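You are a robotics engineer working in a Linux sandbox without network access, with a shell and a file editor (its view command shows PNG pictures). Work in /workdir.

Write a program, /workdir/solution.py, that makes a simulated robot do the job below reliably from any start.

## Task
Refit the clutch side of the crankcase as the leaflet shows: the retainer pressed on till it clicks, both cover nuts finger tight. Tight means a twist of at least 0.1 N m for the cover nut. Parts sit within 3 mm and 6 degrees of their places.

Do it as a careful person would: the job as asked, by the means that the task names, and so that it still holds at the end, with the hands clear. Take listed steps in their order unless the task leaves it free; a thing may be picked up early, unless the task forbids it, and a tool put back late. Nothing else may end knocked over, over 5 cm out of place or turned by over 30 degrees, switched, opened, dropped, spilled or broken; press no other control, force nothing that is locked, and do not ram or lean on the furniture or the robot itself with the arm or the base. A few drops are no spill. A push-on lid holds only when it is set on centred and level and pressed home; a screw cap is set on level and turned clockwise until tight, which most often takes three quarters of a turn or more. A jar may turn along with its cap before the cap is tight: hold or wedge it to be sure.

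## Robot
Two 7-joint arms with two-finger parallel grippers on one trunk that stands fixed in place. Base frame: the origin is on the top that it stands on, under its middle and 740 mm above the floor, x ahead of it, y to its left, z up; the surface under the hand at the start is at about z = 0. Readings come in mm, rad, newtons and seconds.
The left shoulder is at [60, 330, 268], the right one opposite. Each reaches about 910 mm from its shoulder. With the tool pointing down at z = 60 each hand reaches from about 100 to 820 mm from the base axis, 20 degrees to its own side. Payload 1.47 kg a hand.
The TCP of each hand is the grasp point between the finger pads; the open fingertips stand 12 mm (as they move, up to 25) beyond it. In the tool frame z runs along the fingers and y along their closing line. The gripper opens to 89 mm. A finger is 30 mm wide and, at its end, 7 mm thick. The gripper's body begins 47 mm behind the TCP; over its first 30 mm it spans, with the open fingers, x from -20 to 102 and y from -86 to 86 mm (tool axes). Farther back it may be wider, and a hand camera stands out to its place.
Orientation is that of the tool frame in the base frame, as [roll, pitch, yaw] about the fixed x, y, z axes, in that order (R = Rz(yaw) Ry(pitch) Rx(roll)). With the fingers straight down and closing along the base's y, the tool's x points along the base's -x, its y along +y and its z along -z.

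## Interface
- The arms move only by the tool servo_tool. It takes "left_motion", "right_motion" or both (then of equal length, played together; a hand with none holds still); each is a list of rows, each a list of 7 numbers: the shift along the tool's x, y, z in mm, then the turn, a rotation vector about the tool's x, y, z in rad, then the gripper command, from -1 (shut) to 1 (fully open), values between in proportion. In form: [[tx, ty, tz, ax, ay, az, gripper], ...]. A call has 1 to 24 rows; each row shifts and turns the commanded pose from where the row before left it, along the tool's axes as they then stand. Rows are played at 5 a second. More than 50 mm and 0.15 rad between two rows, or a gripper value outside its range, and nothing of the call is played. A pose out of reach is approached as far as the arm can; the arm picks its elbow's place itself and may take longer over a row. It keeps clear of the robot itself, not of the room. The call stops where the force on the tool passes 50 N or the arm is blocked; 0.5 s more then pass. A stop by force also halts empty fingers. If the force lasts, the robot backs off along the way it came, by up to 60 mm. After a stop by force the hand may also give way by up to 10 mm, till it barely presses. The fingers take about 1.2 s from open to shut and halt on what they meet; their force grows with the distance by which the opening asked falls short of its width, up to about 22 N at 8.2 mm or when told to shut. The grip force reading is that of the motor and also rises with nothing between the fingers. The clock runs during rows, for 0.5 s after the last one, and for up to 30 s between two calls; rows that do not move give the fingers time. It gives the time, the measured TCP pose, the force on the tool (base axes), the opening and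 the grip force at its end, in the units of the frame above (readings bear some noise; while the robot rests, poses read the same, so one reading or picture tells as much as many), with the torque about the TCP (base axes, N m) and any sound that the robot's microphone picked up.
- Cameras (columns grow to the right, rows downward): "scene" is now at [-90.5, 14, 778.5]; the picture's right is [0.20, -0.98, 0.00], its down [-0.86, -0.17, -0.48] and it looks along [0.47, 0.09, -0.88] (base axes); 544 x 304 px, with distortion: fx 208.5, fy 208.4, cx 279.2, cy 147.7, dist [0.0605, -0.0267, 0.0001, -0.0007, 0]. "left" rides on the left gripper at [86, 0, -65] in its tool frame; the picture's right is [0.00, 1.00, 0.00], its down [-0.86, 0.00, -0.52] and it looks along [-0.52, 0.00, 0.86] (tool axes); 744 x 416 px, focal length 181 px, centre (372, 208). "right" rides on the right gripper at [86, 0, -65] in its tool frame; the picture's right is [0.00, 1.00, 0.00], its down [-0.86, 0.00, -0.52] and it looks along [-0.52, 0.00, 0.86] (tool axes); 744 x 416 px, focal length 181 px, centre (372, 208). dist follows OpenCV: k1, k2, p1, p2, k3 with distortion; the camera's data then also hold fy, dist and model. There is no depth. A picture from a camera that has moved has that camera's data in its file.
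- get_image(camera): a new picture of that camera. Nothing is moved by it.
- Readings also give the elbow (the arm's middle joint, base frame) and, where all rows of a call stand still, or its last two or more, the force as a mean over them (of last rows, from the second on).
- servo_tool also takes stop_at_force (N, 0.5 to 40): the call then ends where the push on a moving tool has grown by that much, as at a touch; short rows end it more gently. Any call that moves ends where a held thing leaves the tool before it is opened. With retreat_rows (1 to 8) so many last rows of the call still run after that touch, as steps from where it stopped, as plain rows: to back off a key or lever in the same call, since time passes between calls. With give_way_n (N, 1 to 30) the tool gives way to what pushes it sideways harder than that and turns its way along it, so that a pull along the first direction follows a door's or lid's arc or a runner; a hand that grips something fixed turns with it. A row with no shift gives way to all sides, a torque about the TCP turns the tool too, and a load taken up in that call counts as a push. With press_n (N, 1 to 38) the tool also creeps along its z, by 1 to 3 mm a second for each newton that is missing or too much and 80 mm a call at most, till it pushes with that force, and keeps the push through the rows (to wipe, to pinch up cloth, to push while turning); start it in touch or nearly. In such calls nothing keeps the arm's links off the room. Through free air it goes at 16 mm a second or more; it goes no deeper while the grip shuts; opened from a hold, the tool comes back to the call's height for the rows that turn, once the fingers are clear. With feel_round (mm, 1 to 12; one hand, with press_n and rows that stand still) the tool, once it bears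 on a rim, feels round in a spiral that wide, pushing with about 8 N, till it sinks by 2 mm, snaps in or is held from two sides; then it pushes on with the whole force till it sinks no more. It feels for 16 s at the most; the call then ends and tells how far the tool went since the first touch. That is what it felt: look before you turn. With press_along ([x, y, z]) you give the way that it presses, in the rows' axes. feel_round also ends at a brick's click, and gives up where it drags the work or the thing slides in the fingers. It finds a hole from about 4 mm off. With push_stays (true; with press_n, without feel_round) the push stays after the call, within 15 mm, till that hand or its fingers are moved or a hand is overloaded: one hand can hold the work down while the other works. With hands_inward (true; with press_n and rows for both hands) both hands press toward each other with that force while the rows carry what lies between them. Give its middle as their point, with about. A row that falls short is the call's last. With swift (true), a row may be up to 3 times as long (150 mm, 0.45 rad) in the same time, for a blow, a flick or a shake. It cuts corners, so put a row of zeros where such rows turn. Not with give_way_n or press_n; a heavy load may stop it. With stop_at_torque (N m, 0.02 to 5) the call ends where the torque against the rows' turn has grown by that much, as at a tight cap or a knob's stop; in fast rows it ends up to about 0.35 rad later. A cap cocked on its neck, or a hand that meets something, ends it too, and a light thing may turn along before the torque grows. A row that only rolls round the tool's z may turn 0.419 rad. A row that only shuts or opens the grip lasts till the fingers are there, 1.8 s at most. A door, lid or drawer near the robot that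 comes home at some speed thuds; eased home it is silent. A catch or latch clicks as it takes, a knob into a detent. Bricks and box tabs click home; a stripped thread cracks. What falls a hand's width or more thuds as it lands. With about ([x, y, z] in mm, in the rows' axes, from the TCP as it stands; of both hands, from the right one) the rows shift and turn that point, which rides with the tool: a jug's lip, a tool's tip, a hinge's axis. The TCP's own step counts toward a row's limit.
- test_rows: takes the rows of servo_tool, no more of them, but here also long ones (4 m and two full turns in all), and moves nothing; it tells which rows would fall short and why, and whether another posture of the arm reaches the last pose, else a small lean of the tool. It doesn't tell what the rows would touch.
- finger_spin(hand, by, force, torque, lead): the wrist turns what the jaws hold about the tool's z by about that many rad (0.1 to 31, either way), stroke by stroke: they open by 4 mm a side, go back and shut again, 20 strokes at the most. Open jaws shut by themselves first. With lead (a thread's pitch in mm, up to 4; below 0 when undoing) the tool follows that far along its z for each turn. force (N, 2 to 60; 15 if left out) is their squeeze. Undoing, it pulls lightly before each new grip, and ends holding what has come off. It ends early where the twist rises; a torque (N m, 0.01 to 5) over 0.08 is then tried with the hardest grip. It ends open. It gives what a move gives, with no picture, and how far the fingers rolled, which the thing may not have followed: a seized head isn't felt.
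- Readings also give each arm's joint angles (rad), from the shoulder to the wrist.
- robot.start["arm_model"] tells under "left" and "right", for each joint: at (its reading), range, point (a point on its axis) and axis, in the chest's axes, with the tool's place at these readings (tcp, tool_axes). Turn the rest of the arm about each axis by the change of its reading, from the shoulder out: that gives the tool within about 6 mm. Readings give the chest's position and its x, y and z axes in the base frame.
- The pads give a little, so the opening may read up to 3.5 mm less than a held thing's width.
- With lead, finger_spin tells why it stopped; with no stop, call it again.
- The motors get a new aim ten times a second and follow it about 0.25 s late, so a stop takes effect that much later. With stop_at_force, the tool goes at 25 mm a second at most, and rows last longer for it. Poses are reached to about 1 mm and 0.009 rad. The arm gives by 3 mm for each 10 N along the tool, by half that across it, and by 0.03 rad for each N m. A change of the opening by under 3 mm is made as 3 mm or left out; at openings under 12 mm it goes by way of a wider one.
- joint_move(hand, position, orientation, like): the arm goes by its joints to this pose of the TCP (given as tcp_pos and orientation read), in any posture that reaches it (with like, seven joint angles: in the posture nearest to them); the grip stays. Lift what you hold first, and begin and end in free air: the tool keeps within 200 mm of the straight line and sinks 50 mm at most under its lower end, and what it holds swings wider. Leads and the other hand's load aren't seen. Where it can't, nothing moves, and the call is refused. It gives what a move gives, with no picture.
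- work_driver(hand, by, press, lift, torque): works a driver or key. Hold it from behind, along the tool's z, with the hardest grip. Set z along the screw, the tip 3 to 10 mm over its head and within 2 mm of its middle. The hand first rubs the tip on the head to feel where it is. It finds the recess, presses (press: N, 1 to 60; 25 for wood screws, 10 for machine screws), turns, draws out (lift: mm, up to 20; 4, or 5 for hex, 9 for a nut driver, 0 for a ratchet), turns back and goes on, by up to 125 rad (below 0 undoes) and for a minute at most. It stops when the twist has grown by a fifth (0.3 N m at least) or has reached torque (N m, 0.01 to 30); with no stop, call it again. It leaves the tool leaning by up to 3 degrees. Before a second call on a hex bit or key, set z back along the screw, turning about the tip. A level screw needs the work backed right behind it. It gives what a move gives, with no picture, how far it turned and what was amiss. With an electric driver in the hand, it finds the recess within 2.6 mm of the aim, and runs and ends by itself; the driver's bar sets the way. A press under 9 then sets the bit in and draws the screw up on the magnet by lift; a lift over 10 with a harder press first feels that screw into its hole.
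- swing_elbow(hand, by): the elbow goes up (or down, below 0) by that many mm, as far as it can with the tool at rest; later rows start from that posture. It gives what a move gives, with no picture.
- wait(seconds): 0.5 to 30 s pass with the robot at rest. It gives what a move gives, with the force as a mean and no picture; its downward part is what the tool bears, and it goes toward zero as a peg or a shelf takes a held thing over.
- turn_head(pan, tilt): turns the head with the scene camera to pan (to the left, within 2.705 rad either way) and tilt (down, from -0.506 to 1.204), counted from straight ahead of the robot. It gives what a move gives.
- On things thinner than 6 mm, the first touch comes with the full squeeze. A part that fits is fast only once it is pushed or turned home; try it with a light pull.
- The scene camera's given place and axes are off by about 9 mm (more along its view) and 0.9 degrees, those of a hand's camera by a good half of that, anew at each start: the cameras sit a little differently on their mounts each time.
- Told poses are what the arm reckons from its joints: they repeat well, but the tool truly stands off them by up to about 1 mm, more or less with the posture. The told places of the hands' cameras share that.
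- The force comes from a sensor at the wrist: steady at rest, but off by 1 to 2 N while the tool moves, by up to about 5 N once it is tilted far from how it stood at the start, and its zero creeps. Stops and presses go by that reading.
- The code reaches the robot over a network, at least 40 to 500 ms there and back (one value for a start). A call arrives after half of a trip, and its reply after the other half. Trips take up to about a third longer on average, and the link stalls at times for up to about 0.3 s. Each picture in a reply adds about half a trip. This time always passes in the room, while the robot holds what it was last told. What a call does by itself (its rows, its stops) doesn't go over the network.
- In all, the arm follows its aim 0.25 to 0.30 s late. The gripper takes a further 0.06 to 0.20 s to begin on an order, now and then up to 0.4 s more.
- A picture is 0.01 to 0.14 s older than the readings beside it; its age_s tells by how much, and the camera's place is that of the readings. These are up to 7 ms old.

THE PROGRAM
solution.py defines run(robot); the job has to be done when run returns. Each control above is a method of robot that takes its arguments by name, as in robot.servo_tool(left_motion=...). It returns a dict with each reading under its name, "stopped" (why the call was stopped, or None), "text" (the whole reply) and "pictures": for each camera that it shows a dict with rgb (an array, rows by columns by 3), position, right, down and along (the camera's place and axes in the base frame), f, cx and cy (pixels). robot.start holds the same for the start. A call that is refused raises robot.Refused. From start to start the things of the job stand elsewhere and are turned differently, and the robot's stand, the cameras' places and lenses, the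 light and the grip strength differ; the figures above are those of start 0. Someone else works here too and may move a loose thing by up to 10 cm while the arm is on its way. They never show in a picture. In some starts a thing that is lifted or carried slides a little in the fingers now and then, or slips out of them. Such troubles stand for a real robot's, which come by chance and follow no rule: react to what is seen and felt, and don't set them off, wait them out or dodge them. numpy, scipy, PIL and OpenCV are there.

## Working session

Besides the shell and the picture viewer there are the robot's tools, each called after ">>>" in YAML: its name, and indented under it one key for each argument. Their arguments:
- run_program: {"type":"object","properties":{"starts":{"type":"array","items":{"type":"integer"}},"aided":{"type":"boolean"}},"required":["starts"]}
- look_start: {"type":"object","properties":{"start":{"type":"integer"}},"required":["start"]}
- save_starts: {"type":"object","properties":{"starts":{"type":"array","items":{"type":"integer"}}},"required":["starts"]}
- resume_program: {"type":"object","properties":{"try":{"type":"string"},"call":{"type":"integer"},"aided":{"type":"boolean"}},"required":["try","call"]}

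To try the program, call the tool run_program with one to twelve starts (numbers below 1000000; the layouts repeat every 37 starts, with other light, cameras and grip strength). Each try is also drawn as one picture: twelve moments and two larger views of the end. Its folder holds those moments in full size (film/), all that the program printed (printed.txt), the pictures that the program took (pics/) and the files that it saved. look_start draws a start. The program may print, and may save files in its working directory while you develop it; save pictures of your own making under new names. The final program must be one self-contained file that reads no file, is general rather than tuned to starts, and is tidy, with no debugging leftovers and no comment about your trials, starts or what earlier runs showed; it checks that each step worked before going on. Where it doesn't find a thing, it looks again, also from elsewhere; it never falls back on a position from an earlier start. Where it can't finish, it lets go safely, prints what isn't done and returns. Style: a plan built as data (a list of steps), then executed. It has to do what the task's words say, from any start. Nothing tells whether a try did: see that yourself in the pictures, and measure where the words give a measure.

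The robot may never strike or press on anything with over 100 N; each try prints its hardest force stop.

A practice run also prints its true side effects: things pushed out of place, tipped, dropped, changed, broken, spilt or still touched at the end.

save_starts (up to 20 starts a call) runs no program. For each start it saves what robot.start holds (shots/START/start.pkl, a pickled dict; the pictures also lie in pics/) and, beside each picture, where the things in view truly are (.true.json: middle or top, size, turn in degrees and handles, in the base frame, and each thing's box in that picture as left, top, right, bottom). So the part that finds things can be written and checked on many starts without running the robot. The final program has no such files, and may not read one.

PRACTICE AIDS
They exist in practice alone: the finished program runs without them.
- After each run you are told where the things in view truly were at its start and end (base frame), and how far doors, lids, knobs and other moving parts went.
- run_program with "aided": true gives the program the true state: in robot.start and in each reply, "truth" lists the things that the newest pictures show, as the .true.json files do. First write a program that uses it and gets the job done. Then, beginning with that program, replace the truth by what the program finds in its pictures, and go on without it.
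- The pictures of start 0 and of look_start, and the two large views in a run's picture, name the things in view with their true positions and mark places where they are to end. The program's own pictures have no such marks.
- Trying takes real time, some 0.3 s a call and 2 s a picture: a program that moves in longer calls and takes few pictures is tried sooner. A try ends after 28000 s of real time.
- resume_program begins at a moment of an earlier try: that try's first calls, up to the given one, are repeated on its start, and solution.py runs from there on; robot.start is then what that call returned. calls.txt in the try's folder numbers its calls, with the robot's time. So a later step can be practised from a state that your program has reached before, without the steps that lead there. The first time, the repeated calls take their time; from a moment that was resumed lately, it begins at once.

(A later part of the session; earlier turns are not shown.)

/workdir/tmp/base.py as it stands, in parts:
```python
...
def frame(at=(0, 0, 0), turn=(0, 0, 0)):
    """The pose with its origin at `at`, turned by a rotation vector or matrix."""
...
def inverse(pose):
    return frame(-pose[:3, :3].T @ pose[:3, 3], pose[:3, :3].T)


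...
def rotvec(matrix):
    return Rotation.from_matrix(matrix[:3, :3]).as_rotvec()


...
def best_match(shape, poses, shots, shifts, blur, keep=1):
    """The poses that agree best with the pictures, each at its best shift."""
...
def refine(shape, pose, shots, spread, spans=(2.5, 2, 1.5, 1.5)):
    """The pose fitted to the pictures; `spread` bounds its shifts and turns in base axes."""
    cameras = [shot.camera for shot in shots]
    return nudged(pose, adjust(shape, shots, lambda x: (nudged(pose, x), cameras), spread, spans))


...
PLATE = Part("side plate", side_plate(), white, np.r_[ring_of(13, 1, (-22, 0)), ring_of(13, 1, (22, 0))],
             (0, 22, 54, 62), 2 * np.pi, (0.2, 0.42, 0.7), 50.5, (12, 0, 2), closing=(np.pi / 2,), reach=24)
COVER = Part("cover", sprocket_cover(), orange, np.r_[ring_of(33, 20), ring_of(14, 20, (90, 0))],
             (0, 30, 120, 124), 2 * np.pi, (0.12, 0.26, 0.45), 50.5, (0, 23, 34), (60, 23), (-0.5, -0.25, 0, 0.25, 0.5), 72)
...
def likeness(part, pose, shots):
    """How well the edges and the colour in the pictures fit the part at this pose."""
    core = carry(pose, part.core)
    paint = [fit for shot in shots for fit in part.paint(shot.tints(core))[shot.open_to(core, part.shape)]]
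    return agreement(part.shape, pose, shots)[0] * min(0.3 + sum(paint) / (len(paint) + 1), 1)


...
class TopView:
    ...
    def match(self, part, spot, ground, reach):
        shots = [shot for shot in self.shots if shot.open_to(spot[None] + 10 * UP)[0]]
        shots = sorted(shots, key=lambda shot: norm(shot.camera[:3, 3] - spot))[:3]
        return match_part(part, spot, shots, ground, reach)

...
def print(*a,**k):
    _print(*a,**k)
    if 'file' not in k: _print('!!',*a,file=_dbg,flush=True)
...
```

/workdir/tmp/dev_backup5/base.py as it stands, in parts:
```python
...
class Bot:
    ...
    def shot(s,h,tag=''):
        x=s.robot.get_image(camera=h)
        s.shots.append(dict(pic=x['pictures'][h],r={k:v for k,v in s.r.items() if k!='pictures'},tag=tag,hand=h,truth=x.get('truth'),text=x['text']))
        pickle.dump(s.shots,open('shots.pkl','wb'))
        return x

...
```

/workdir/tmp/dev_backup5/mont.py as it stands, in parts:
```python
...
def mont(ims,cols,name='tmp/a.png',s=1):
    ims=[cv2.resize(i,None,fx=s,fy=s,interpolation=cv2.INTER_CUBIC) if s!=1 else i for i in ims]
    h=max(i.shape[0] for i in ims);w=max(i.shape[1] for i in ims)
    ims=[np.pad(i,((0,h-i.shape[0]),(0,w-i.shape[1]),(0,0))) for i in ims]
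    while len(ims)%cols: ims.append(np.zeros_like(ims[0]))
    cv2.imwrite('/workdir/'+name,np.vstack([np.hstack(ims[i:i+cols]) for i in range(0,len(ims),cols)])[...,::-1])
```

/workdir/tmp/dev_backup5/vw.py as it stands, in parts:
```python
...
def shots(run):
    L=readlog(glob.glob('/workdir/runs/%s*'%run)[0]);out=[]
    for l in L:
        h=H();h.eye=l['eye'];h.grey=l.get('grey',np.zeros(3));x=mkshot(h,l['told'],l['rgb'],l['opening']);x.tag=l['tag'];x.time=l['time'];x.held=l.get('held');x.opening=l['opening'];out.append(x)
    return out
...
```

```bash
cd /workdir/dev; cat p4_hand.py p5_room.py; cat p1_geom.py
```

```text
from p3_vision import *
#---
# ---------------------------------------------------------------- the hands

SIDES = ("left", "right")
FULL_OPENING = 89.0
WRIST_BACK, WRIST_ASIDE = 247.0, 76.0        # from the TCP to the wrist's middle
WRIST_NEAR, WRIST_FAR = 118.0, 643.0         # from the shoulder to the wrist's middle
UPPER_ARM, FOREARM, ELBOW_BULK = 297.0, 351.0, 130.0
FOREARM_DROOP = 0.222                        # of the forearm's axis, from the line elbow to wrist
MOST_TURN = 2.8                              # of the camera, from the arm's outer side


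class Mishap(Exception):
    """Something did not go as meant; the step starts afresh."""


class Lost(Mishap):
    """A thing could not be found anywhere."""


def pointing_down(at, yaw, lean=0.0):
    """A tool pose with the camera on the side `yaw`; a lean above 0 lifts the camera."""
    return frame(at, UP * yaw) @ frame(turn=(0, -lean, 0)) @ np.diag((1.0, -1.0, -1.0, 1.0))


class Hand:
    def __init__(self, robot, name, screens):
        self.robot, self.name, start = robot, name, robot.start
        self.sense = 1 if name == "left" else -1         # the arms' joints count as mirror images
        chest = frame(start["chest position"], np.transpose(start["chest axes"]))
        self.shoulder = carry(chest, start["arm_model"][name]["point"][1])
        self.eye, self.grey, self.offset = np.eye(4), np.zeros(3), np.zeros(3)
        self.asked, self.load = FULL_OPENING, None
        self.wall = None                     # a pose on the wall, with y pointing into it
        self.screens = screens               # by name: the shapes, with poses, that block the view
        self.note(start)
        self.first_bearing = self.state()[1]

    def note(self, reply):
        def reading(what):
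            return np.array(reply[f"{self.name}_{what}"], float)

        turn = Rotation.from_euler("xyz", reading("orientation")).as_matrix()
        self.pose = frame(reading("tcp_pos") + self.offset, turn)
        self.opening, self.force = float(reading("gripper_width")), reading("wrist_force")
        self.elbow, self.joints, self.reply = reading("elbow"), reading("joint angles"), reply

    def look(self):
        """A new picture; the camera's place also tells the tool's pose most exactly."""
        shot = Shot(self, self.robot.get_image(camera=self.name)["pictures"][self.name], self.opening)
        self.offset += shot.tool[:3, 3] - self.pose[:3, 3]
        self.pose = shot.tool
        shot.screens = list(self.screens.values())
        if self.load:
            shot.screens.append((self.load.part.shape, self.pose @ self.load.held))
        return shot

    def to_arm(self, poses):
        """Poses as the arm sees them: radius, bearing and height from the shoulder's axis,
        the camera's turn from the outer side, and the tool's lean outward and sideways."""
        out = poses[..., :3, 3] - self.shoulder
        bearing = np.arctan2(out[..., 1], out[..., 0])
        x, z = poses[..., :3, 0], poses[..., :3, 2]
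        level = x[..., :2] + z[..., :2] * x[..., 2:] / (1.000001 - z[..., 2:])
        turn = wrap(np.arctan2(level[..., 1], level[..., 0]) - bearing)
        lean, way = np.arccos(np.clip(-z[..., 2], -1, 1)), np.arctan2(z[..., 1], z[..., 0]) - bearing
        return np.stack([norm(out[..., :2]), bearing, poses[..., 2, 3], turn,
                         lean * np.cos(way), lean * np.sin(way)], -1)

    def from_arm(self, state):
        radius, bearing, z, turn, outward, sideways = state
        local = frame((radius, 0, z), (sideways, -outward, 0)) @ pointing_down((0, 0, 0), turn)
        return frame((*self.shoulder[:2], 0), UP * bearing) @ local

    def wrist(self, poses):
        along = poses[..., :3, 2]
        on_axis = poses[..., :3, 3] - WRIST_BACK * along
        inward = (self.shoulder - poses[..., :3, 3]) * (1, 1, 0)
        aside = inward + (along - UP) * (inward * along).sum(-1, keepdims=True) / (along[..., 2:] - 1)
        return on_axis + WRIST_ASIDE * aside / norm(aside)[..., None]

    def posture(self, poses):
        """With the elbow upright: its room from the wall, and the sine of the wrist's bend."""
        out = self.wrist(poses) - self.shoulder
        span, level = norm(out), norm(out[:, :2])
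        rise = np.arctan2(out[:, 2], level) + np.arccos(
            np.clip((UPPER_ARM ** 2 + span ** 2 - FOREARM ** 2) / (2 * UPPER_ARM * span), -1, 1))
        ahead, forward = UPPER_ARM * np.cos(rise), out * (1, 1, 0) / level[:, None]
        slope = np.arctan2(out[:, 2] - UPPER_ARM * np.sin(rise), level - ahead) - FOREARM_DROOP
        bend = (poses[:, :3, 2] * forward).sum(1) * np.sin(slope) - poses[:, 2, 2] * np.cos(slope)
        return self.room_at(self.shoulder + forward * ahead[:, None]), bend

    def room_at(self, elbow):
        return -carry(inverse(self.wall), elbow)[..., 1] - ELBOW_BULK

    def strain(self, poses):
        """About 0 for poses that the arm takes with ease, infinite for those out of reach."""
        span, turn = norm(self.wrist(poses) - self.shoulder), np.abs(self.to_arm(poses)[..., 3])
        room, bend = self.posture(poses)
        cost = (np.maximum(190 - span, 0) / 70 + np.maximum(138 - span, 0) / 20 + np.maximum(span - 610, 0) / 50
                + 0.5 * (turn / MOST_TURN) ** 2 + 4 * np.maximum(0.33 - bend, 0))
        fits = (span > WRIST_NEAR) & (span < WRIST_FAR) & (turn < MOST_TURN) & (room > 5) & (bend > 0.12)
        return np.where(fits, cost, np.inf)

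    def state(self):
        """The present pose as the arm sees it, with the camera's turn counted as the wrist has it."""
        state, turn = self.to_arm(self.pose), self.sense * self.joints[6]
        state[3] = turn + wrap(state[3] - turn)
        return state

    def swing(self, end, tuck=None, step=30.0):
        """Poses from here to another round the shoulder, so the wrist never winds up.
        `tuck` gives a radius, and perhaps a turn of the camera, to keep on the way."""
        states = [self.state(), self.to_arm(end)]
        if tuck:
            states[1:1] = [np.array([tuck[0], state[1], max(state[2], 230), (*tuck, state[3])[1], 0, 0])
                           for state in states]
        poses = [self.pose]
        for a, b in zip(states, states[1:]):
            change = np.abs(b - a)
            length = norm(np.array([change[0], change[1] * max(a[0], b[0]), change[2]]))
            turn = abs(b[1] + b[3] - a[1] - a[3]) + norm(change[4:]) + change[1] * max(norm(a[4:]), norm(b[4:]))
            count = int(max(length / step, turn / 0.135)) + 1
            poses += [self.from_arm(a + (b - a) * (k + 1) / count) for k in range(count)]
        return np.array(poses)

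    def rows(self, poses):
        poses = [self.pose] + list(poses)
        steps = [inverse(a) @ b for a, b in zip(poses, poses[1:])]
        grip = float(np.clip(2 * self.asked / FULL_OPENING - 1, -1, 1))
        return [[*map(float, step[:3, 3]), *map(float, rotvec(step)), grip] for step in steps]

    def can_follow(self, route, *then):
        """Whether the arm can follow a route, and go on from its end to some more poses."""
        if route is None or any(ease.min() < min(ease[0], 0) for ease in self.posture(np.array([self.pose, *route, *then]))):
            log("  no route" if route is None else "  bad posture")  #dbg
            return False
        picked = np.unique(np.linspace(0, len(route) - 1, 22).round().astype(int))
        try:
            reply = self.robot.test_rows(**{self.name + "_motion": self.rows([*(route[k] for k in picked), *then])})
        except self.robot.Refused:
            return False
        if "every row is in reach" not in reply["text"]: log("  test_rows", self.to_arm([route[-1], *then][-1]), self.joints, reply["text"][:200].replace("\n", " "))  #dbg
        return "every row is in reach" in reply["text"]

    def play(self, poses, rest=1, **options):
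        """Runs through the poses and rests for some rows. Tells whether it got to the end."""
        poses = list(poses) or [self.pose]
        rows = self.rows(poses + poses[-1:] * rest)
        for first in range(0, len(rows), 24):
            self.note(self.robot.servo_tool(**{self.name + "_motion": rows[first:first + 24]}, **options))
            if self.load and not self.holds():
                raise Mishap("it slipped out of the fingers")
            if self.reply["stopped"] or "out of reach" in self.reply["text"]:
                return False
        return norm(self.pose[:3, 3] - poses[-1][:3, 3]) < 8 and np.abs(self.pose - poses[-1])[:3, :3].max() < 0.06

    def follow(self, poses, rest):
        """Plays a route; where the elbow can reach the wall, bit by bit and with an eye on it."""
        while self.room_at(self.shoulder) < UPPER_ARM:
            if self.room_at(self.elbow) < min(self.posture(self.pose[None])[0][0] - 10, 45):
                self.raise_elbow(0)
            room = self.room_at(self.elbow)
            count = max(int(room / 25), 1)
            if count >= len(poses):
                break
            if not self.play(poses[:count], 0) or self.room_at(self.elbow) < min(room, 0):
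                log("  elbow at the wall", room, self.room_at(self.elbow))  #dbg
                return False
            poses = poses[count:]
        return self.play(poses, rest)

    def holds(self):
        return self.opening > self.load.width - 5 and "left the tool" not in self.reply["text"]

    def move(self, end, step=30.0, rest=1, **options):
        return self.play(straight(self.pose, end, step), rest, **options)

    def rise(self, by, **options):
        return self.move(shifted(self.pose, UP * by), **options)

    def sink(self, end, step=1.5, force=4.0):
        """Goes gently down to a pose. Tells whether it got there without a touch."""
        return self.pose[2, 3] < end[2, 3] or self.move(end, step, stop_at_force=force)

    def set_opening(self, opening):
        self.asked = min(opening, FULL_OPENING)
        if not self.play([]):
            self.play([])

    def raise_elbow(self, slack):
        """Brings the elbow back over the arm if it has swung out to the side."""
        across = np.cross(self.wrist(self.pose) - self.shoulder, UP)
        if abs((self.elbow - self.shoulder) @ across) > slack * norm(across):
            log("  raise elbow", self.joints, self.room_at(self.elbow))  #dbg
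            self.note(self.robot.swing_elbow(hand=self.name, by=150))
            log("  raised", self.joints, self.room_at(self.elbow))  #dbg

    def wrist_flipped(self):
        return abs(self.joints[4]) > 1.9 or self.joints[5] < -0.1

    def wound_up(self):
        return abs(self.joints[2]) > 2.0 or self.wrist_flipped()

    def unwind(self, pose):
        """Goes by the joints to a pose high over the bench, in the plainest posture."""
        like = [float(-self.sense * self.to_arm(pose)[1]), -0.2, 0, 1.7, 0, 1.7, 0]
        self.note(self.robot.joint_move(hand=self.name, position=pose[:3, 3].tolist(), like=like,
                                        orientation=Rotation.from_matrix(pose[:3, :3]).as_euler("xyz").tolist()))
        log("  unwound", self.joints)  #dbg


def straight(start, end, step=30.0):
    shift, turn = end[:3, 3] - start[:3, 3], rotvec(end[:3, :3] @ start[:3, :3].T)
    count = int(max(norm(shift) / step, norm(turn) / 0.135)) + 1
    return [nudged(start, np.r_[shift, turn] * (k + 1) / count) for k in range(count)]
from p4_hand import *
#---
# ---------------------------------------------------------------- keeping clear

CELL, CORNER, CELLS = 2.0, np.array([-400.0, -1200.0]), (800, 1200)
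MARGINS = (2, 5, 10, 15, 22)                 # by which obstacles are widened, level by level
LOWEST_FLIGHT, TOO_TALL = 42.0, 400.0


def finger_points(opening):
    profile = ((0, 0), (3.5, 0), (7, 0), (7, 8), (12, 17), (12, 28), (20, 38), (0, 10), (0, 22))
    return np.array([(x, side * (opening / 2 + out), tip_reach(opening) - back)
                     for x in np.linspace(-15, 15, 9) for side in (1, -1) for out, back in profile])


def body_points(opening):
    half, tip = opening / 2, tip_reach(opening)
    links = [(x, side * (half + out), tip - back) for x in (-16, 0, 16) for side in (1, -1)
             for out, back in ((12, 46), (26, 54), (36, 62))]
    body = [(x, y, z) for xs, z in (((-20, 0, 20), -46), ((-38, 38), -76), ((-38, 38), -125))
            for x in xs for y in np.linspace(-54, 54, 7)]
    camera = [(x, y, z) for x, z in ((44, -47), (64, -47), (84, -47), (102, -47), (106, -70), (106, -95))
              for y in (-26, -9, 9, 26)]
    wrist = [(x, y, z) for x, y in polygon(48, 8) for z in (-170, -215, -260)]
    return np.array(links + body + camera + wrist)


def carry_all(poses, points):
    return points @ poses[:, :3, :3].transpose(0, 2, 1) + poses[:, None, :3, 3]


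class Room:
    """What stands where on the bench, kept as maps of height."""

    def __init__(self, things=()):
        self.things, self._maps = dict(things), {}

    def put(self, name, shape, pose):
        self.things[name], self._maps = (shape, pose), {}

    def remove(self, name):
        if self.things.pop(name, None):
            self._maps = {}

    def without(self, *names):
        return Room({name: thing for name, thing in self.things.items() if name not in names})

    def map(self, level):
        """Heights, widened by the level's margin. The arms get none: the robot keeps clear of itself."""
        if None not in self._maps:
            solids = [carry(pose, [(*corner, z) for corner in corners for z in (foot, top)])
                      for shape, pose in self.things.values() for corners, foot, top in shape.solids]
            heights = self._maps[None] = np.zeros(CELLS, np.float32)
            for points in sorted(solids, key=lambda points: points[:, 2].max()):
                hull = cv2.convexHull(np.round((points[:, 1::-1] - CORNER[::-1]) / CELL * 16).astype(np.int32))
                cv2.fillConvexPoly(heights, hull, float(points[:, 2].max()), shift=4)
        if level not in self._maps:
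            widened = cv2.dilate(self.without(*SIDES).map(None), disc(MARGINS[level] / CELL))
            self._maps[level] = np.maximum(widened, self._maps[None])
        return self._maps[level]

    def height(self, points, level=None):
        cell = np.clip(np.rint((points[..., :2] - CORNER) / CELL).astype(int), 0, np.subtract(CELLS, 1))
        return self.map(level)[cell[..., 0], cell[..., 1]]

    def gap(self, points, level):
        return (points[..., 2] - self.height(points, level)).min(-1)

    def headroom(self, hand, poses, opening, level, wide):
        """How far the hand could sink from each pose before it meets something: the fingers
        with the margin of one level, the rest of the hand and its arm with a wider one."""
        wrist = hand.wrist(poses)[:, None]
        centres = wrist + np.linspace(0, 0.6, 5)[:, None] * (hand.shoulder - wrist)
        ball = np.r_[np.c_[polygon(45, 8), np.full(8, -25)], [(0, 0, -50)]]
        arm = (centres[:, :, None] + ball).reshape(len(poses), 5 * len(ball), 3)
        bulk = np.concatenate([carry_all(poses, body_points(opening)), arm], 1)
        return np.minimum(self.gap(carry_all(poses, finger_points(opening)), level), self.gap(bulk, wide) - 2)

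    def effort(self, hand, poses, openings, least):
        """How hard it is to work at each pose: infinite with less than the least headroom."""
        efforts = hand.strain(poses)
        for some in np.array_split(np.flatnonzero(np.isfinite(efforts)), len(poses) // 400 + 1):
            tight, roomy = (np.min([self.headroom(hand, poses[some], opening, *levels) for opening in openings], 0)
                            for levels in ((0, 1), (1, 3)))
            efforts[some] += np.where(tight > least, np.clip(-roomy / 4, 0, 1.2) + np.maximum(-tight / 5, 0), np.inf)
        return efforts

    def lift_for(self, hand, poses, opening):
        """How much higher each pose has to be to be passed through at speed."""
        points = finger_points(opening)
        gap = self.headroom(hand, poses, opening, 3, 4)
        if hand.load:
            outline = carry(hand.load.held, hand.load.part.hull)
            gap = np.minimum(gap, self.gap(carry_all(poses, outline), 4))
            points = np.vstack([points, outline])
        return np.maximum(np.maximum(16 - gap, LOWEST_FLIGHT - carry_all(poses, points)[..., 2].min(1)), 0)

    def route(self, hand, end, opening=None):
        """Poses that lead up, across and down to `end`, no higher than need be."""
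        openings = {hand.opening, hand.opening if opening is None else opening}
        turn = np.copysign(1.6, hand.state()[3] + hand.to_arm(end)[3])
        for tuck in (None, (180,), (175, turn), (175, -turn)):
            poses = hand.swing(end, tuck)
            lift = np.max([self.lift_for(hand, poses, each) for each in openings], 0)
            if lift.max() < TOO_TALL:
                break
        else:
            return None
        way = np.r_[0, np.cumsum(norm(np.diff(poses[:, :2, 3], axis=0)) + 8)]
        poses[:, 2, 3] = (poses[:, 2, 3] + lift - 0.6 * np.maximum(np.abs(way - way[:, None]) - 20, 0)).max(1)
        corners = [hand.pose, *poses, end]
        return [pose for a, b in zip(corners, corners[1:]) if np.abs(a - b).max() > 1e-6
                for pose in straight(a, b, 40.0 if abs(a[2, 3] - b[2, 3]) < 30 else 30.0)] or [end]

    def travel(self, hand, end, opening=None, rest=1):
        """Goes to a pose in free air; the fingers take the new opening on the way."""
        route = self.route(hand, end, opening)
        if opening is not None:
            hand.asked = min(opening, FULL_OPENING)
        if route is None:
            raise Mishap("no way leads there")
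        if not hand.follow(route, rest):
            raise Mishap(hand.reply["stopped"] or "the arm could not get there")
        if rest:
            hand.raise_elbow(70)
        if hand.wrist_flipped():
            log("  wound", hand.joints, hand.to_arm(hand.pose))  #dbg
            raise Mishap("the wrist has flipped over")

    def regroup(self, hand, bearing):
        """Brings the arm to its plainest posture: as far as it can by rows, then by its joints."""
        pose = hand.from_arm([400, bearing, 460, 0, 0, 0])
        route = self.route(hand, pose)
        if hand.wrist_flipped() or not (hand.can_follow(route) and hand.follow(route, 1)):
            hand.rise(max(380 - hand.pose[2, 3], 0))
        if hand.pose[2, 3] > 230:
            hand.unwind(pose)


def disc(radius):
    ticks = np.arange(-int(radius), int(radius) + 1)
    return (np.hypot(ticks, ticks[:, None]) <= radius + 0.3).astype(np.uint8)
from dataclasses import dataclass
from functools import lru_cache
from itertools import product
from typing import Callable

import cv2
import numpy as np
from scipy import ndimage, optimize
from scipy.spatial.transform import Rotation

UP = np.array([0.0, 0.0, 1.0])


# ---------------------------------------------------------------- poses (4 x 4, mm)

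def frame(at=(0, 0, 0), turn=(0, 0, 0)):
    """The pose with its origin at `at`, turned by a rotation vector or matrix."""
    pose = np.eye(4)
    turn = np.asarray(turn, float)
    pose[:3, :3] = turn if turn.ndim == 2 else cv2.Rodrigues(turn)[0]
    pose[:3, 3] = at
    return pose


def inverse(pose):
    return frame(-pose[:3, :3].T @ pose[:3, 3], pose[:3, :3].T)


def carry(pose, points):
    return np.asarray(points, float) @ pose[:3, :3].T + pose[:3, 3]


def nudged(pose, step):
    """The pose shifted by step[:3] and turned about its origin by step[3:], in the outer axes."""
    return frame(pose[:3, 3] + step[:3], frame(turn=step[3:6])[:3, :3] @ pose[:3, :3])


def shifted(pose, by):
    pose = pose.copy()
    pose[..., :3, 3] += by
    return pose


def rotvec(matrix):
    return Rotation.from_matrix(matrix[:3, :3]).as_rotvec()


def heading(vector):
    return float(np.arctan2(vector[1], vector[0]))


def tilt_of(pose):
    return float(np.arccos(np.clip(pose[2, 2], -1, 1)))


def wrap(angle, period=2 * np.pi):
    return (angle + period / 2) % period - period / 2


def norm(vector):
    return np.linalg.norm(vector, axis=-1)


def polygon(radius, sides, at=(0, 0), phase=0.0):
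    angle = phase + np.arange(sides) * 2 * np.pi / sides
    return np.c_[np.cos(angle), np.sin(angle)] * radius + at


def rectangle(x0, x1, y0, y1):
    return np.array([(x1, y0), (x1, y1), (x0, y1), (x0, y0)], float)


def mirrored(half):
    """A counter-clockwise outline from its corners at y > 0, given by falling x."""
    return np.array(list(half) + [(x, -y) for x, y in reversed(half)], float)


# ---------------------------------------------------------------- shapes

class Shape:
    """The edges that a camera sees of a thing, and the convex solids that hide them."""

    def __init__(self, pitch):
        self.pitch = pitch
        self.edges = np.zeros((0, 7))        # point, tangent, shade
        self.flanks = np.zeros((0, 4))       # point on a round solid's axis, radius
        self.solids = []                     # outline, foot, top
        self._faces = None

    def _add(self, points, tangents, z, dark):
        rows = np.zeros((len(points), 7))
        rows[:, :2], rows[:, 2], rows[:, 3:5], rows[:, 6] = points, z, tangents, dark
        self.edges = np.vstack([self.edges, rows])
        return self

    def line(self, a, b, z, dark=0, gap=0.0):
        a, b = np.asarray(a, float), np.asarray(b, float)
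        length = norm(b - a)
        if length <= 2 * gap:
            return self
        count = max(1, round((length - 2 * gap) / self.pitch))
        along = gap + (np.arange(count) + 0.5) / count * (length - 2 * gap)
        return self._add(a + np.outer(along, b - a) / length, (b - a) / length, z, dark)

    def outline(self, corners, z, dark=0, gap=0.0):
        for a, b in zip(corners, np.roll(corners, -1, axis=0)):
            self.line(a, b, z, dark, gap)
        return self

    def circle(self, radius, z, at=(0, 0), dark=0, count=None, arc=(0, 2 * np.pi)):
        count = count or max(8, round((arc[1] - arc[0]) * radius / self.pitch))
        angle = arc[0] + (np.arange(count) + 0.5) / count * (arc[1] - arc[0])
        out = np.c_[np.cos(angle), np.sin(angle)]
        return self._add(out * radius + at, out[:, ::-1] * (-1, 1), z, dark)

    def post(self, at, foot, top):
        count = round((top - foot) / self.pitch)
        heights = foot + (np.arange(count) + 0.5) / count * (top - foot)
        self.edges = np.vstack([self.edges, [(*at, z, 0, 0, 1, 0) for z in heights]])
        return self

    def block(self, corners, foot, top):
        self.solids.append((np.asarray(corners, float), foot, top))
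        return self

    def rod(self, radius, foot, top, at=(0, 0), flanks=True, solid=True):
        count = round((top - foot) / self.pitch) if flanks else 0
        rows = [(*at, foot + (k + 0.5) / count * (top - foot), radius) for k in range(count)]
        self.flanks = np.vstack([self.flanks, np.reshape(rows, (-1, 4))])
        return self.block(polygon(radius, 16, at), foot, top) if solid else self

    def faces(self):
        """Per solid: the outward normals of its faces, and their distances from the origin."""
        if self._faces is None:
            most = max(len(corners) for corners, _, _ in self.solids) + 2
            self._faces = np.zeros((len(self.solids), most, 4))
            for faces, (corners, foot, top) in zip(self._faces, self.solids):
                side = np.roll(corners, -1, axis=0) - corners
                out = side[:, ::-1] * (1, -1) / norm(side)[:, None]
                faces[:] = (0, 0, 1, top)
                faces[:len(out) + 1] = np.r_[np.c_[out, 0 * out[:, 0], (out * corners).sum(1)], [(0, 0, -1, -foot)]]
        return self._faces[..., :3], self._faces[..., 3]

    def hides(self, points, eye, skin=0.3):
        """Which of the points a solid hides from the eye; all in the shape's frame."""
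        out, limit = self.faces()
        heights = out @ points.T
        rate = (out @ eye)[..., None] - heights
        when = (limit[..., None] - skin - heights) / np.where(np.abs(rate) < 1e-9, 1e-9, rate)
        return (np.where(rate <= -1e-9, when, 0).max(1) < np.where(rate > -1e-9, when, 1).min(1)).any(0)

    def seen_from(self, eye):
        """The edges that show from the eye, with the flanks of the round solids."""
        rows = [self.edges]
        toward = eye[:2] - self.flanks[:, :2]
        across = np.c_[-toward[:, 1], toward[:, 0]] / (norm(toward)[:, None] + 1e-9)
        steep = norm(toward) < 0.2 * np.abs(eye[2] - self.flanks[:, 2])
        for side in (1, -1):
            flank = np.zeros((len(toward), 7))
            flank[:, :3], flank[:, 5] = self.flanks[:, :3], 1
            flank[:, :2] += side * across * self.flanks[:, 3:]
            rows.append(flank[~steep])
        rows = np.vstack(rows)
        return rows[self.shows(rows, eye)]

    def shows(self, rows, eye):
        side_in_view = np.cross(eye - rows[:, :3], rows[:, 3:6])[:, 2] > 0
        return ~self.hides(rows[:, :3], eye) & ~(side_in_view & (np.abs(rows[:, 6]) == 2))

    def corners(self):
        return np.vstack([np.c_[corners, np.full(len(corners), z)]
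                          for corners, foot, top in self.solids for z in (foot, top)])
```

```bash
cd /workdir/dev; cat t_hv.py; echo ------; cat t_hv2.py; echo -----; cat ../tmp/hv.py; echo ----; cat ../tmp/sl.py; echo; cat lg.py; cat pb.py; cat probe2.py; cat ../tmp/pr4.py
```

```text
from vw import *
from p10_job import *
import sys
run,t0,t1=sys.argv[1],float(sys.argv[2]),float(sys.argv[3]);part=globals()[sys.argv[4]]
ims=[]
for x in shots(run):
    if t0<=x.time<=t1 and x.held is not None:
        p=x.tool@x.held;print(x.time,x.held[:3,3],x.opening,likeness(part,p,[x]),agreement(part.shape,p,[x]))
        q=refine(part.shape,p,[x],(2,2,1,.02,.02,.05))
        ims+=[ov(x,[(part.shape,p),(part.shape,q)],760,40)]
mont(ims,2)
------
from vw import *
from p10_job import *
for run in ('038_start88','037_start78','031_start50','023_start44','034_start61','034_start69','023_start64','032_start51'):
  for x in shots(run):
    part=PLATE if x.tag.startswith('side') else COVER if x.tag.startswith('cover') else None
    if part and x.held is not None:
        p=x.tool@x.held
        q=refine(part.shape,p,[x],(2,2,1,.02,.02,.05))
        shifts=square_of_shifts(15,1.5)[:,[0,2,1]]*(1,1,.3)@p[:3,:3].T if 0 else square_of_shifts(15,1.5)
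        r=best_match(part.shape,[p@frame(turn=(0,b,0)) for b in (-.08,0,.08)],[x],shifts,0.6)[0][1]
        r=refine(part.shape,r,[x],(3,3,3,.05,.05,.05),(4,3,2,1.5,1.5))
        r2=best_match(part.shape,[p],[x],shifts,0.6)[0][1]
        r2=refine(part.shape,r2,[x],(3,3,3,.05,.05,.05),(4,3,2,1.5,1.5))
        f=lambda q:'%s %s %.2f'%((inverse(p)@q)[:3,3].round(1),np.degrees(rotvec(inverse(p)@q)).round(1),likeness(part,q,[x]))
        print(run,part.name,f(q),'|',f(r),'|',f(r2))
-----
import glob,re,numpy as np,collections
D=collections.defaultdict(list)
for d in sorted(glob.glob('runs/02[37]_*')+glob.glob('runs/03[12478]_*')):
    try: L=open(d+'/debug.txt').read().split('\n')
    except: continue
    for i,l in enumerate(L):
        if l.startswith('STEP'): st=l[5:].replace('first ','').replace('second ','')[:9]
        m=re.match(r'  hover slid \[(.*?)\] \[(.*?)\] (-?[\d.]+)',l)
        if m:
            nxt=[x for x in L[i+1:i+12] if x.startswith(('!!','  check'))][:1]
            D[st].append((float(m.group(3)),round(float(np.linalg.norm(np.array(m.group(1).split(),float))),1),d[5:].replace('start',''),nxt[0].split(': ')[-1][:14] if nxt and nxt[0][0]=='!' else ''))
for k,v in D.items():
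    v.sort();print(k,len(v),'median',v[len(v)//2][0],v[:7],'| slid',[x for x in v if x[1]>2])
----
import glob,re,numpy as np
n=0;runs=0;lifts=0
for d in sorted(glob.glob('runs/02[037]_*')+glob.glob('runs/03[12478]_*')):
    try: L=open(d+'/debug.txt').read().split('\n')
    except: continue
    runs+=1;last=None
    for i,l in enumerate(L):
        if l.startswith('  held'): lifts+=1
        if l.startswith('  inspect'): last=l
        if l.startswith('!!') and 'slipped' in l:
            nxt=[];
            for m in L[i+1:]:
                if m.startswith('  inspect'): nxt.append(m)
                if m.startswith('  grip?') or m.startswith('!!'): break
            f=lambda s:re.sub(r'\s+',' ',s[s.index('['):s.index('yaw')]) if s else None
            prev=[m for m in L[max(i-3,0):i] if m.startswith(('  hover','  lowered','  press'))]
            print(d[5:],l[3:18],'from',f(last),'to',f(nxt[-1] if nxt else None),len(nxt),'LATE' if prev else '');n+=1
print(n,runs,lifts)

import pickle,sys,glob
sys.path.insert(0,'/workdir/dev')
from p3_vision import *
from mont import mont
np.set_printoptions(precision=2,suppress=True,linewidth=200)
class H:
    def __init__(s): s.eye=np.eye(4);s.grey=np.zeros(3)
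def mkshot(h,told,rgb,opening):
    return Shot(h,dict(f=181.1,cx=372,cy=208,right=told[:3,0],down=told[:3,1],along=told[:3,2],position=told[:3,3],rgb=rgb),opening)
def readlog(d):
    import os
    if os.path.exists(d+'/log.pkl'): return pickle.load(open(d+'/log.pkl','rb'))
    f=open(d+'/log.stream','rb');L=[]
    while True:
        try: L.append(pickle.load(f))
        except Exception: return L
def load(n):
    d=glob.glob('/workdir/runs/%03d_*'%n)[0];L=readlog(d);hs=dict(left=H(),right=H());out=[]
    for l in L:
        s=mkshot(hs[l['hand']],l['told'],l['rgb'],l['opening']);s.tag=l['tag'];s.eye0=l['eye'];s.opening=l['opening'];hs[l['hand']].eye=l['eye'];out.append(s)
    return out
def ov(s,items,size=500,pad=8,box=None):
    uvs=[s.pixels(carry(P,s.edges(sh,P)[0])) for sh,P in items]
    uv=uvs[0] if box is None else np.array(box,float).reshape(2,2)
    if len(uv)==0: uv=s.pixels(carry(items[0][1],items[0][0].corners()))
    lo=np.maximum(uv.min(0),0)-pad;hi=np.minimum(uv.max(0),(744,416))+pad;c=(lo+hi)/2;k=size/(hi-lo).max()
    im=cv2.warpAffine(s.rgb.clip(0,255).astype(np.uint8),np.array([[k,0,size/2-k*c[0]],[0,k,size/2-k*c[1]]]),(size,size),flags=cv2.INTER_CUBIC)
    for uv,col in zip(uvs,[(255,0,255),(0,255,255),(255,255,0),(255,0,0),(0,255,0)]*5):
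        for p in (uv-c)*k+size/2:
            if abs(p).max()<5000: cv2.circle(im,(int(round(p[0])),int(round(p[1]))),1,col,-1)
    return im
def show(T): return '%s rv %s'%(T[:3,3],np.degrees(rotvec(T)))
def setup(robot, fitted=0):
    """probe helper: get to know the bench from a resumed state"""
    robot.start.update(robot.wait(seconds=0.5))
    robot.start["arm_model"] = {"left": {"point": [0, [60, 330, 0]]}, "right": {"point": [0, [60, -330, 0]]}}
    b = Bench(robot); h = b.hand = b.worker = b.hands[0]; b.helper = b.hands[1]
    b.case = frame(CASE_AT[0], UP * CASE_AT[1]); h.eye = np.array(EYE); h.grey = np.array(GREY)
    h.wall = b.helper.wall = b.case @ frame((0, 500, 0)); b.room.put("wall", WALL, h.wall)
    b.fix("case", crankcase_bulk(), b.case, CASE)
    b.room.put("leaflet", leaflet_bulk(), np.array(LEAF))
    b.green = np.array(GREEN)
    f = Fitter(robot, b)
    for st in PLAN[:fitted]:
        f.fitted[st] = b.case @ frame(st.seat); b.fix(st, st.part.shape, f.fitted[st], st.part.shape)
    b.work_with(h); h.asked = h.opening
    return b, f
"""probe2.py run file: solution.py = debug build + constants of that run + pb.py + the file's run()"""
import sys,subprocess,os,pickle
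from vw import *
from p10_job import *
run=sys.argv[1];cache='/workdir/tmp/const_%s.txt'%run
if not os.path.exists(cache):
    S=shots(run);eye=S[-1].hand.eye;grey=S[-1].hand.grey
    for x in S[:3]: x.hand.eye=eye
    case=max(map(find_crankcase,S[:3]),key=lambda m:m[0])[1];case=refine(CASE,case,S[:3],(3,3,0,0,0,.02))
    for x in S[:3]: x.hand.grey=grey
    leaf=find_leaflet(case,S[:3])[1]
    open(cache,'w').write('CASE_AT=%r\nEYE=%r\nGREY=%r\nLEAF=%r\nGREEN=%r\n'%((case[:3,3].tolist(),float(heading(case[:,0]))),eye.tolist(),np.array(grey).tolist(),leaf.tolist(),np.array(bench_tint(case,S[:3])).tolist()))
    print(case[:3,3],np.degrees(heading(case[:,0])),leaf[:3,3])
subprocess.run(['python','build.py','/workdir/tmp/base.py'],cwd='/workdir/dev')
open('/workdir/solution.py','w').write(open('/workdir/tmp/base.py').read()+'\n'+open(cache).read()+open('/workdir/dev/pb.py').read()+'\n'+open(sys.argv[2]).read())
def run(robot):
    b, f = setup(robot, 4); h = b.hand; step = PLAN[4]
    pose = b.case @ frame((218.7, 132.3, 0), UP * np.radians(-15.4))
    for press, short, lean in ((6, 3, 0.75), (6, 9, 0.75), (6, 3, 1.1), (6, 9, 1.1), (6, 3, 0.5)):
        found = b.inspect(PLATE, carry(pose, PLATE.middle))
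        if not found: print("lost"); return
        pose = found[0]; pose = frame((*pose[:2, 3], 0), UP * heading(pose[:, 0]))
        tool = pose @ pointing_down((0, 0, 0), np.pi, lean); tool = shifted(tool, -tool[:3, :3] @ (-15, 0, tip_reach(55)))
        b.room.travel(h, shifted(tool, 30 * UP), 56, rest=2)
        h.sink(shifted(tool, 8 * UP), 4, 5); h.sink(shifted(tool, -3 * UP), 1.5, 3)
        z0 = h.pose[2, 3] - tool[2, 3]
        f.press(press); z1 = h.pose[2, 3] - tool[2, 3]; f1 = h.force
        h.asked = 51 - short; h.play([], 6)
        print((press, short, lean), "touch %.1f pressed %.1f" % (z0, z1), f1, "shut %.1f" % (h.pose[2, 3] - tool[2, 3]), h.opening, h.force, h.reply["left_finger_force"], h.reply["stopped"])
        h.rise(12, step=2); print("   up", h.opening, h.force, h.reply["stopped"])
        h.rise(15, step=5); shot = h.look()
        up = shifted(pose, UP * (h.pose[2, 3] - tool[2, 3] - z0))
        seen = refine(PLATE.shape, up, [shot], (2, 2, 2, .1, .1, .05), (4, 3, 2, 1.5))
        print("   up", h.opening, h.force, round(likeness(PLATE, seen, [shot]), 2), b.say(seen), "held", (inverse(h.pose) @ seen)[:3, 3])
        h.sink(shifted(tool, -1 * UP), 2.5); h.set_opening(65); h.rise(30, step=8)
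```

```bash
cd /workdir; ls runs | tr '\n' ' '; df -h . | tail -1; cat dev/vw.py dev/mont.py
```

```text
002_start1 004_start0 005_start0 006_start0 007_start0 008_start32 009_start32 010_start16 011_start16 012_start16 013_start26 013_start34 014_start10 014_start19 014_start26 014_start4 014_start5 014_start8 015_start0 015_start1 015_start10 015_start11 015_start12 015_start13 015_start2 015_start26 015_start3 015_start6 015_start7 015_start9 016_start14 016_start15 016_start16 016_start17 016_start18 016_start20 016_start21 016_start22 016_start23 016_start24 017_start25 017_start27 017_start28 017_start29 017_start30 017_start31 017_start32 017_start33 017_start35 017_start36 018_start53 019_start53 020_start38 020_start40 020_start42 020_start44 020_start47 020_start59 020_start63 020_start71 021_start71 022_start38 023_start38 023_start40 023_start44 023_start47 023_start57 023_start63 023_start64 023_start71 024_start63 025_start57 026_start57 027_start100 027_start108 027_start39 027_start41 027_start43 027_start46 027_start54 027_start94 028_start54 030_start34 031_start145 031_start248 031_start45 031_start48 031_start50 031_start66 031_start72 031_start91 032_start182 032_start37 032_start49 032_start51 032_start52 032_start55 032_start56 032_start58 033_start182 034_start60 034_start61 034_start62 034_start65 034_start67 034_start68 034_start69 034_start70 035_start69 036_start69 037_start101 037_start73 037_start75 037_start76 037_start78 037_start79 037_start80 037_start83 038_start74 038_start81 038_start82 038_start84 038_start85 038_start86 038_start88 038_start89 039_start89 040_start89 /dev/vda        252G   11G   71G  14% /
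"""vw.py run tag-substring first count [point in base coords] : crops of logged pictures"""
import sys,glob
from data import *
def shots(run):
    L=readlog(glob.glob('/workdir/runs/%s*'%run)[0]);out=[]
    for l in L:
        h=H();h.eye=l['eye'];h.grey=l.get('grey',np.zeros(3));x=mkshot(h,l['told'],l['rgb'],l['opening']);x.tag=l['tag'];x.time=l['time'];x.held=l.get('held');x.opening=l['opening'];out.append(x)
    return out
if __name__=='__main__':
    S=[x for x in shots(sys.argv[1]) if float(sys.argv[2])<=x.time<=float(sys.argv[3])];ims=[]
    c=eval(sys.argv[4]) if len(sys.argv)>4 else None;mm=float(sys.argv[5]) if len(sys.argv)>5 else 60
    for x in S:
        if c is not None and (carry(inverse(x.camera),c)[2]<20 or norm(x.camera[:3,3]-c)>(float(sys.argv[6]) if len(sys.argv)>6 else 260)): continue
        im=crop(x,np.array(c,float),mm,360) if c is not None else cv2.resize(x.rgb.astype(np.uint8),(558,312))
        cv2.putText(im,'%.0f'%x.time,(3,15),0,.5,(255,0,0),1);ims.append(im)
    mont(ims[:12],4 if c is not None else 3,'tmp/a.png')
import pickle,sys,cv2,numpy as np
def mont(ims,cols,name='tmp/a.png',s=1):
    ims=[cv2.resize(i,None,fx=s,fy=s,interpolation=cv2.INTER_CUBIC) if s!=1 else i for i in ims]
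    h=max(i.shape[0] for i in ims);w=max(i.shape[1] for i in ims)
    ims=[np.pad(i,((0,h-i.shape[0]),(0,w-i.shape[1]),(0,0))) for i in ims]
    while len(ims)%cols: ims.append(np.zeros_like(ims[0]))
    cv2.imwrite('/workdir/'+name,np.vstack([np.hstack(ims[i:i+cols]) for i in range(0,len(ims),cols)])[...,::-1])
```

```bash
cd /workdir/dev; export OMP_NUM_THREADS=1; cat > t_hv3.py <<'E'
from vw import *
from p10_job import *
import glob,os,re,time
def as_held(part, carried, shot, zs=(-3,12)):
    found=[]
    tool=shot.tool
    swung=[tool@frame(turn=(0,p,0))@inverse(tool)@carried for p in np.arange(-3,4)*0.04]
    shifts=np.array([(x,0,z) for x in np.arange(-18,18.1,1.5) for z in np.arange(zs[0],zs[1]+.1,1.5)])@tool[:3,:3].T
    for _,pose in best_match(part.shape,swung,[shot],shifts,0.6,4):
        found.append(refine(part.shape,pose,[shot],(3,3,3,.05,.05,.05),(4,3,2,1.5,1.5)))
    return max(found,key=lambda p:likeness(part,p,[shot]))
runs=[]
for d in sorted(glob.glob('/workdir/runs/02[37]_*')+glob.glob('/workdir/runs/03[12478]_*')):
    t=open(d+'/debug.txt').read();st=''
    for l in t.split('\n'):
        if l.startswith('STEP'): st=l
        m=re.match(r'  hover slid \[(.*?)\] \[(.*?)\] (-?[\d.]+)',l)
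        if m and ('side' in st or 'STEP cover' in st) and float(m.group(3))<0.6: runs.append(os.path.basename(d));break
for run in runs:
  for x in shots(run):
    part=PLATE if x.tag.startswith('side') else COVER if x.tag.startswith('cover') else None
    if part and x.held is not None:
        p=x.tool@x.held
        q=refine(part.shape,p,[x],(2,2,1,.02,.02,.05))
        if likeness(part,q,[x])>0.62: continue
        t=time.time();r=as_held(part,p,x)
        f=lambda q:'%s %s %.2f'%((inverse(x.tool)@q-x.held)[:3,3].round(1),np.degrees(rotvec(inverse(x.tool)@q@inverse(x.held))).round(1),likeness(part,q,[x]))
        print(run,round(x.time),part.name,x.held[:3,3],f(q),'|',f(r),round(time.time()-t,2))
E
python t_hv3.py
```

```text
023_start44 457 cover [-0.11 -0.35 47.56] [ 0.3 -1.2 -0. ] [ 0.7 -0.  -0.7] 0.30 | [1.4 0.1 4.7] [-0.3  3.3  1.4] 0.72 0.16
023_start64 554 side plate [-0.53  0.03 18.06] [ 3.3 -0.2 -0.9] [0.4 1.8 1. ] 0.59 | [ 4.6 -0.1 -1.8] [0.4 1.7 0.9] 0.68 0.1
027_start41 348 side plate [-0.94 -0.18 19.44] [ 0.1  0.  -0.3] [-0.1  0.1 -0.1] 0.57 | [ 0.  -0.  -0.4] [-0.2  0.7 -0.3] 0.56 0.1
031_start50 322 side plate [ 0.91 -0.39 19.3 ] [-0.   0.2  0. ] [-0.   0.1 -0.2] 0.60 | [-0.1  0.2  0.1] [-0.   0.1 -0.2] 0.60 0.1
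031_start50 449 cover [ 0.12 -0.11 47.3 ] [ 0.5  0.7 -0.1] [ 0.1  0.2 -0.2] 0.28 | [ 0.8 -0.3  5.2] [ 0.6  1.6 -1.1] 0.68 0.12
031_start91 435 side plate [-0.52 -1.68 18.34] [ 0.6  1.7 -0.5] [-0.4  2.   0.3] 0.57 | [ 0.6  1.7 -0.5] [-0.6  2.1  0.3] 0.57 0.1
032_start51 319 side plate [-0.41 -0.17 19.57] [-0.  -0.1  0. ] [-0.4 -0.1  0.1] 0.56 | [-0.1 -0.2  0.1] [-0.7 -0.1  0.1] 0.56 0.1
032_start58 382 side plate [-0.93 -0.25 19.81] [ 0.1  0.  -0.3] [ 0.3 -0.1 -0. ] 0.58 | [ 0.1  0.1 -0.3] [ 0.5 -0.   0. ] 0.58 0.1
034_start61 408 cover [ 0.75  0.03 46.99] [ 0.2  1.9 -0.4] [-0.5  0.3 -0.7] 0.35 | [0.6 0.1 5.5] [ 0.   1.5 -1. ] 0.66 0.12
034_start69 319 side plate [ 1.   -0.16 19.92] [-0.3  0.1  0.1] [ 0.2 -0.1 -0. ] 0.60 | [-0.3  0.1  0.1] [ 0.6 -0.2 -0. ] 0.60 0.12
034_start69 431 cover [-0.05 -0.23 47.91] [0.6 1.1 0.9] [-1.6  0.3 -0.8] 0.41 | [ 0.9 -0.3  4.7] [ 0.5  1.9 -0.6] 0.69 0.15
037_start78 668 side plate [-5.69 -0.19 18.81] [-1.3 -0.2  0.6] [-0.3 -0.   0.4] 0.34 | [ 3.2 -0.1  3.4] [-0.9 -0.2  0.1] 0.84 0.11
038_start81 407 side plate [ 0.32  0.46 17.19] [-0.  -0.4 -0.1] [-0.1 -0.  -0.1] 0.59 | [ 0.3 -0.4 -0.4] [-0.1  0.2 -0.2] 0.59 0.1
038_start84 438 side plate [ 1.68 -0.13 16.75] [-0.6 -0.8  0.1] [ 0.1 -0.4 -1. ] 0.56 | [-0.7 -0.8  0.2] [ 0.2 -0.5 -1. ] 0.56 0.1
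038_start88 363 side plate [-1.18  0.21 19.74] [-0.8 -0.   0.9] [-0.  -0.7  0.1] 0.19 | [ 7.6 -0.1 -0.9] [-0.3  3.6  0.3] 0.48 0.1
```

```bash
cd /workdir/dev; export OMP_NUM_THREADS=1; cat > t_hv4.py <<'E'
from vw import *
from p10_job import *
for x in shots('038_start88'):
    if x.held is not None and abs(x.time-363)<2:
        part=PLATE;p=x.tool@x.held;tool=x.tool
        swung=[tool@frame(turn=(0,q,0))@inverse(tool)@p for q in np.arange(-5,6)*0.04]
        shifts=np.array([(a,0,z) for a in np.arange(-18,18.1,1) for z in np.arange(-6,12+.1,1)])@tool[:3,:3].T
        ims=[]
        for s,pose in best_match(part.shape,swung,[x],shifts,0.6,6):
            q=refine(part.shape,pose,[x],(3,3,3,.05,.05,.05),(3,2,1.5,1.5))
            print(round(s,2),(inverse(x.tool)@q-x.held)[:3,3].round(1),np.degrees(rotvec(inverse(x.tool)@q@inverse(x.held))).round(1),likeness(part,q,[x]))
            ims.append(ov(x,[(part.shape,q),(part.shape,p)],760,40))
        mont(ims[:2],2)
E
python t_hv4.py; grep -n -A25 "STEP side plate" ../runs/038_start88/debug.txt | grep -v "grip?" | head -40 | cut -c1-200
```

```text
0.35 [ 7.6 -0.1 -0.9] [-0.3  3.6  0.3] 0.48310336470603943
0.34 [ 7.7 -0.1 -0.9] [-0.3  3.6  0.3] 0.4824097454547882
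0.27 [ 7.9 -0.1 -2.4] [-0.5  0.6  0.1] 0.3043258080115685
0.24 [ 7.7 -0.1 -2.4] [-0.1  0.2  0.3] 0.314858891413762
0.23 [ 6.5  0.  -2.9] [-0.  -2.1  0.1] 0.2922712564468384
0.2 [-14.7  -1.3  12.9] [1.8 7.4 1.8] 0.14067800770635192
57:STEP side plate on the studs 270
58-  inspect side plate 0.81 0.85 [ 202.  -109.7   22.6] tilt 0.9 yaw 24.5
59-  raise elbow [-0.33 -0.56  0.84  2.98  0.28  0.83  2.21] 635.0104052882881
60-  raised [-0.08 -0.47  0.53  2.98  0.04  0.81  2.39] 652.4487648688108
61-  inspect side plate 0.84 0.82 [ 202.1 -110.1   22.1] tilt 1.2 yaw 24.4
63-  raise elbow [-0.04 -0.68 -0.28  3.08  0.1   0.89  0.91] 721.8483276527872
64-  raised [-0.23 -0.65 -0.03  3.07  0.29  0.91  0.77] 687.4874562566342
65-  again [0.39 0.98 0.  ] 0.72
66-  shut 50.7 [0.08 0.33 0.59] [-1.2 -0.5  4.5]
67-  again [-0.18 -0.94  0.  ] 0.68
68-  held [-1.1   0.16 19.92]
69-  DROP 2 8 [183.4 -91.6  76.2] tilt 0.1 yaw 20.6 300
70-!! side plate on the studs: TEST DROP
71:STEP side plate on the studs 303
72-  inspect side plate 0.37 0.41 [185.3 -96.4  39.8] tilt 26.9 yaw -165.1
73-  inspect side plate 0.28 0.3 [193.2 -94.   22.4] tilt 0.6 yaw 26.6
74-  inspect side plate 0.81 0.85 [ 201.5 -110.3   22.5] tilt 0.9 yaw 25.7
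75-  raise elbow [ 0.5  -0.46 -0.79  2.91 -0.25  0.86 -2.47] 716.7043865524782
76-  raised [ 0.38 -0.41 -0.64  2.91 -0.15  0.84 -2.54] 698.2225906284319
77-  inspect side plate 0.8 0.77 [ 201.8 -110.6   22. ] tilt 1.2 yaw 25.6
79-  again [0.69 1.35 0.  ] 0.7
80-  shut 51.2 [0.65 0.36 0.76] [0.2 0.1 0.5]
81-  again [-0.24 -1.29  0.  ] 0.67
82-  held [-1.18  0.21 19.74]
83-  hover slid [-0.76 -0.02  0.92] [-0.55  0.45 -0.07] 0.19 case [0.13 0.08 0.  ] 0.41 open 49.6
84-  lowered [ 89.6  -0.8 103.6] tilt 0.5 yaw 0.1 True
85-  press 8 {'feel_round': 3} [ 86.1  -0.5 103.5] tilt 0.5 yaw -0.9 None ['the left tool went since the first touch: [2.3, 2.2, -0.1]']
86-  lowered [ 87.   -0.1 103.5] tilt 0.9 yaw -0.1 True
87-  press 10 {'feel_round': 4} [ 88.4   0.5 103.2] tilt 0.8 yaw 0.5 None ['the left tool went since the first touch: [-0.6, -1.1, -0.1]']
88-  lowered [ 89.8  -0.7 103. ] tilt 0.9 yaw 0.3 True
89-  press 12 {'feel_round': 5} [ 92.2   4.3 102.9] tilt 0.8 yaw 0.1 None ['the left tool went since the first touch: [1.8, -5.0, -0.2]']
90-  lowered [ 92.5   4.4 101.7] tilt 0.9 yaw 0.1 True
91-!! side plate on the studs: it does not go on
92-!! side plate on the studs: it slipped out of the fingers
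93-  unwound [-0.14 -0.17 -0.    1.55  0.    1.76  0.  ]
94:STEP side plate on the studs 436
95-  inspect side plate 0.27 0.3 [-207.2 -180.5   -2.8] tilt 0.1 yaw 14.4
96-  inspect side plate 0.22 0.27 [-208.  -179.6   -0.8] tilt 2.0 yaw 14.4
97-  inspect side plate 0.77 0.77 [-216.1 -182.1    0.9] tilt 0.6 yaw 14.3
98-  inspect side plate 0.82 0.79 [-216.  -182.4    0. ] tilt 0.1 yaw 14.5
```

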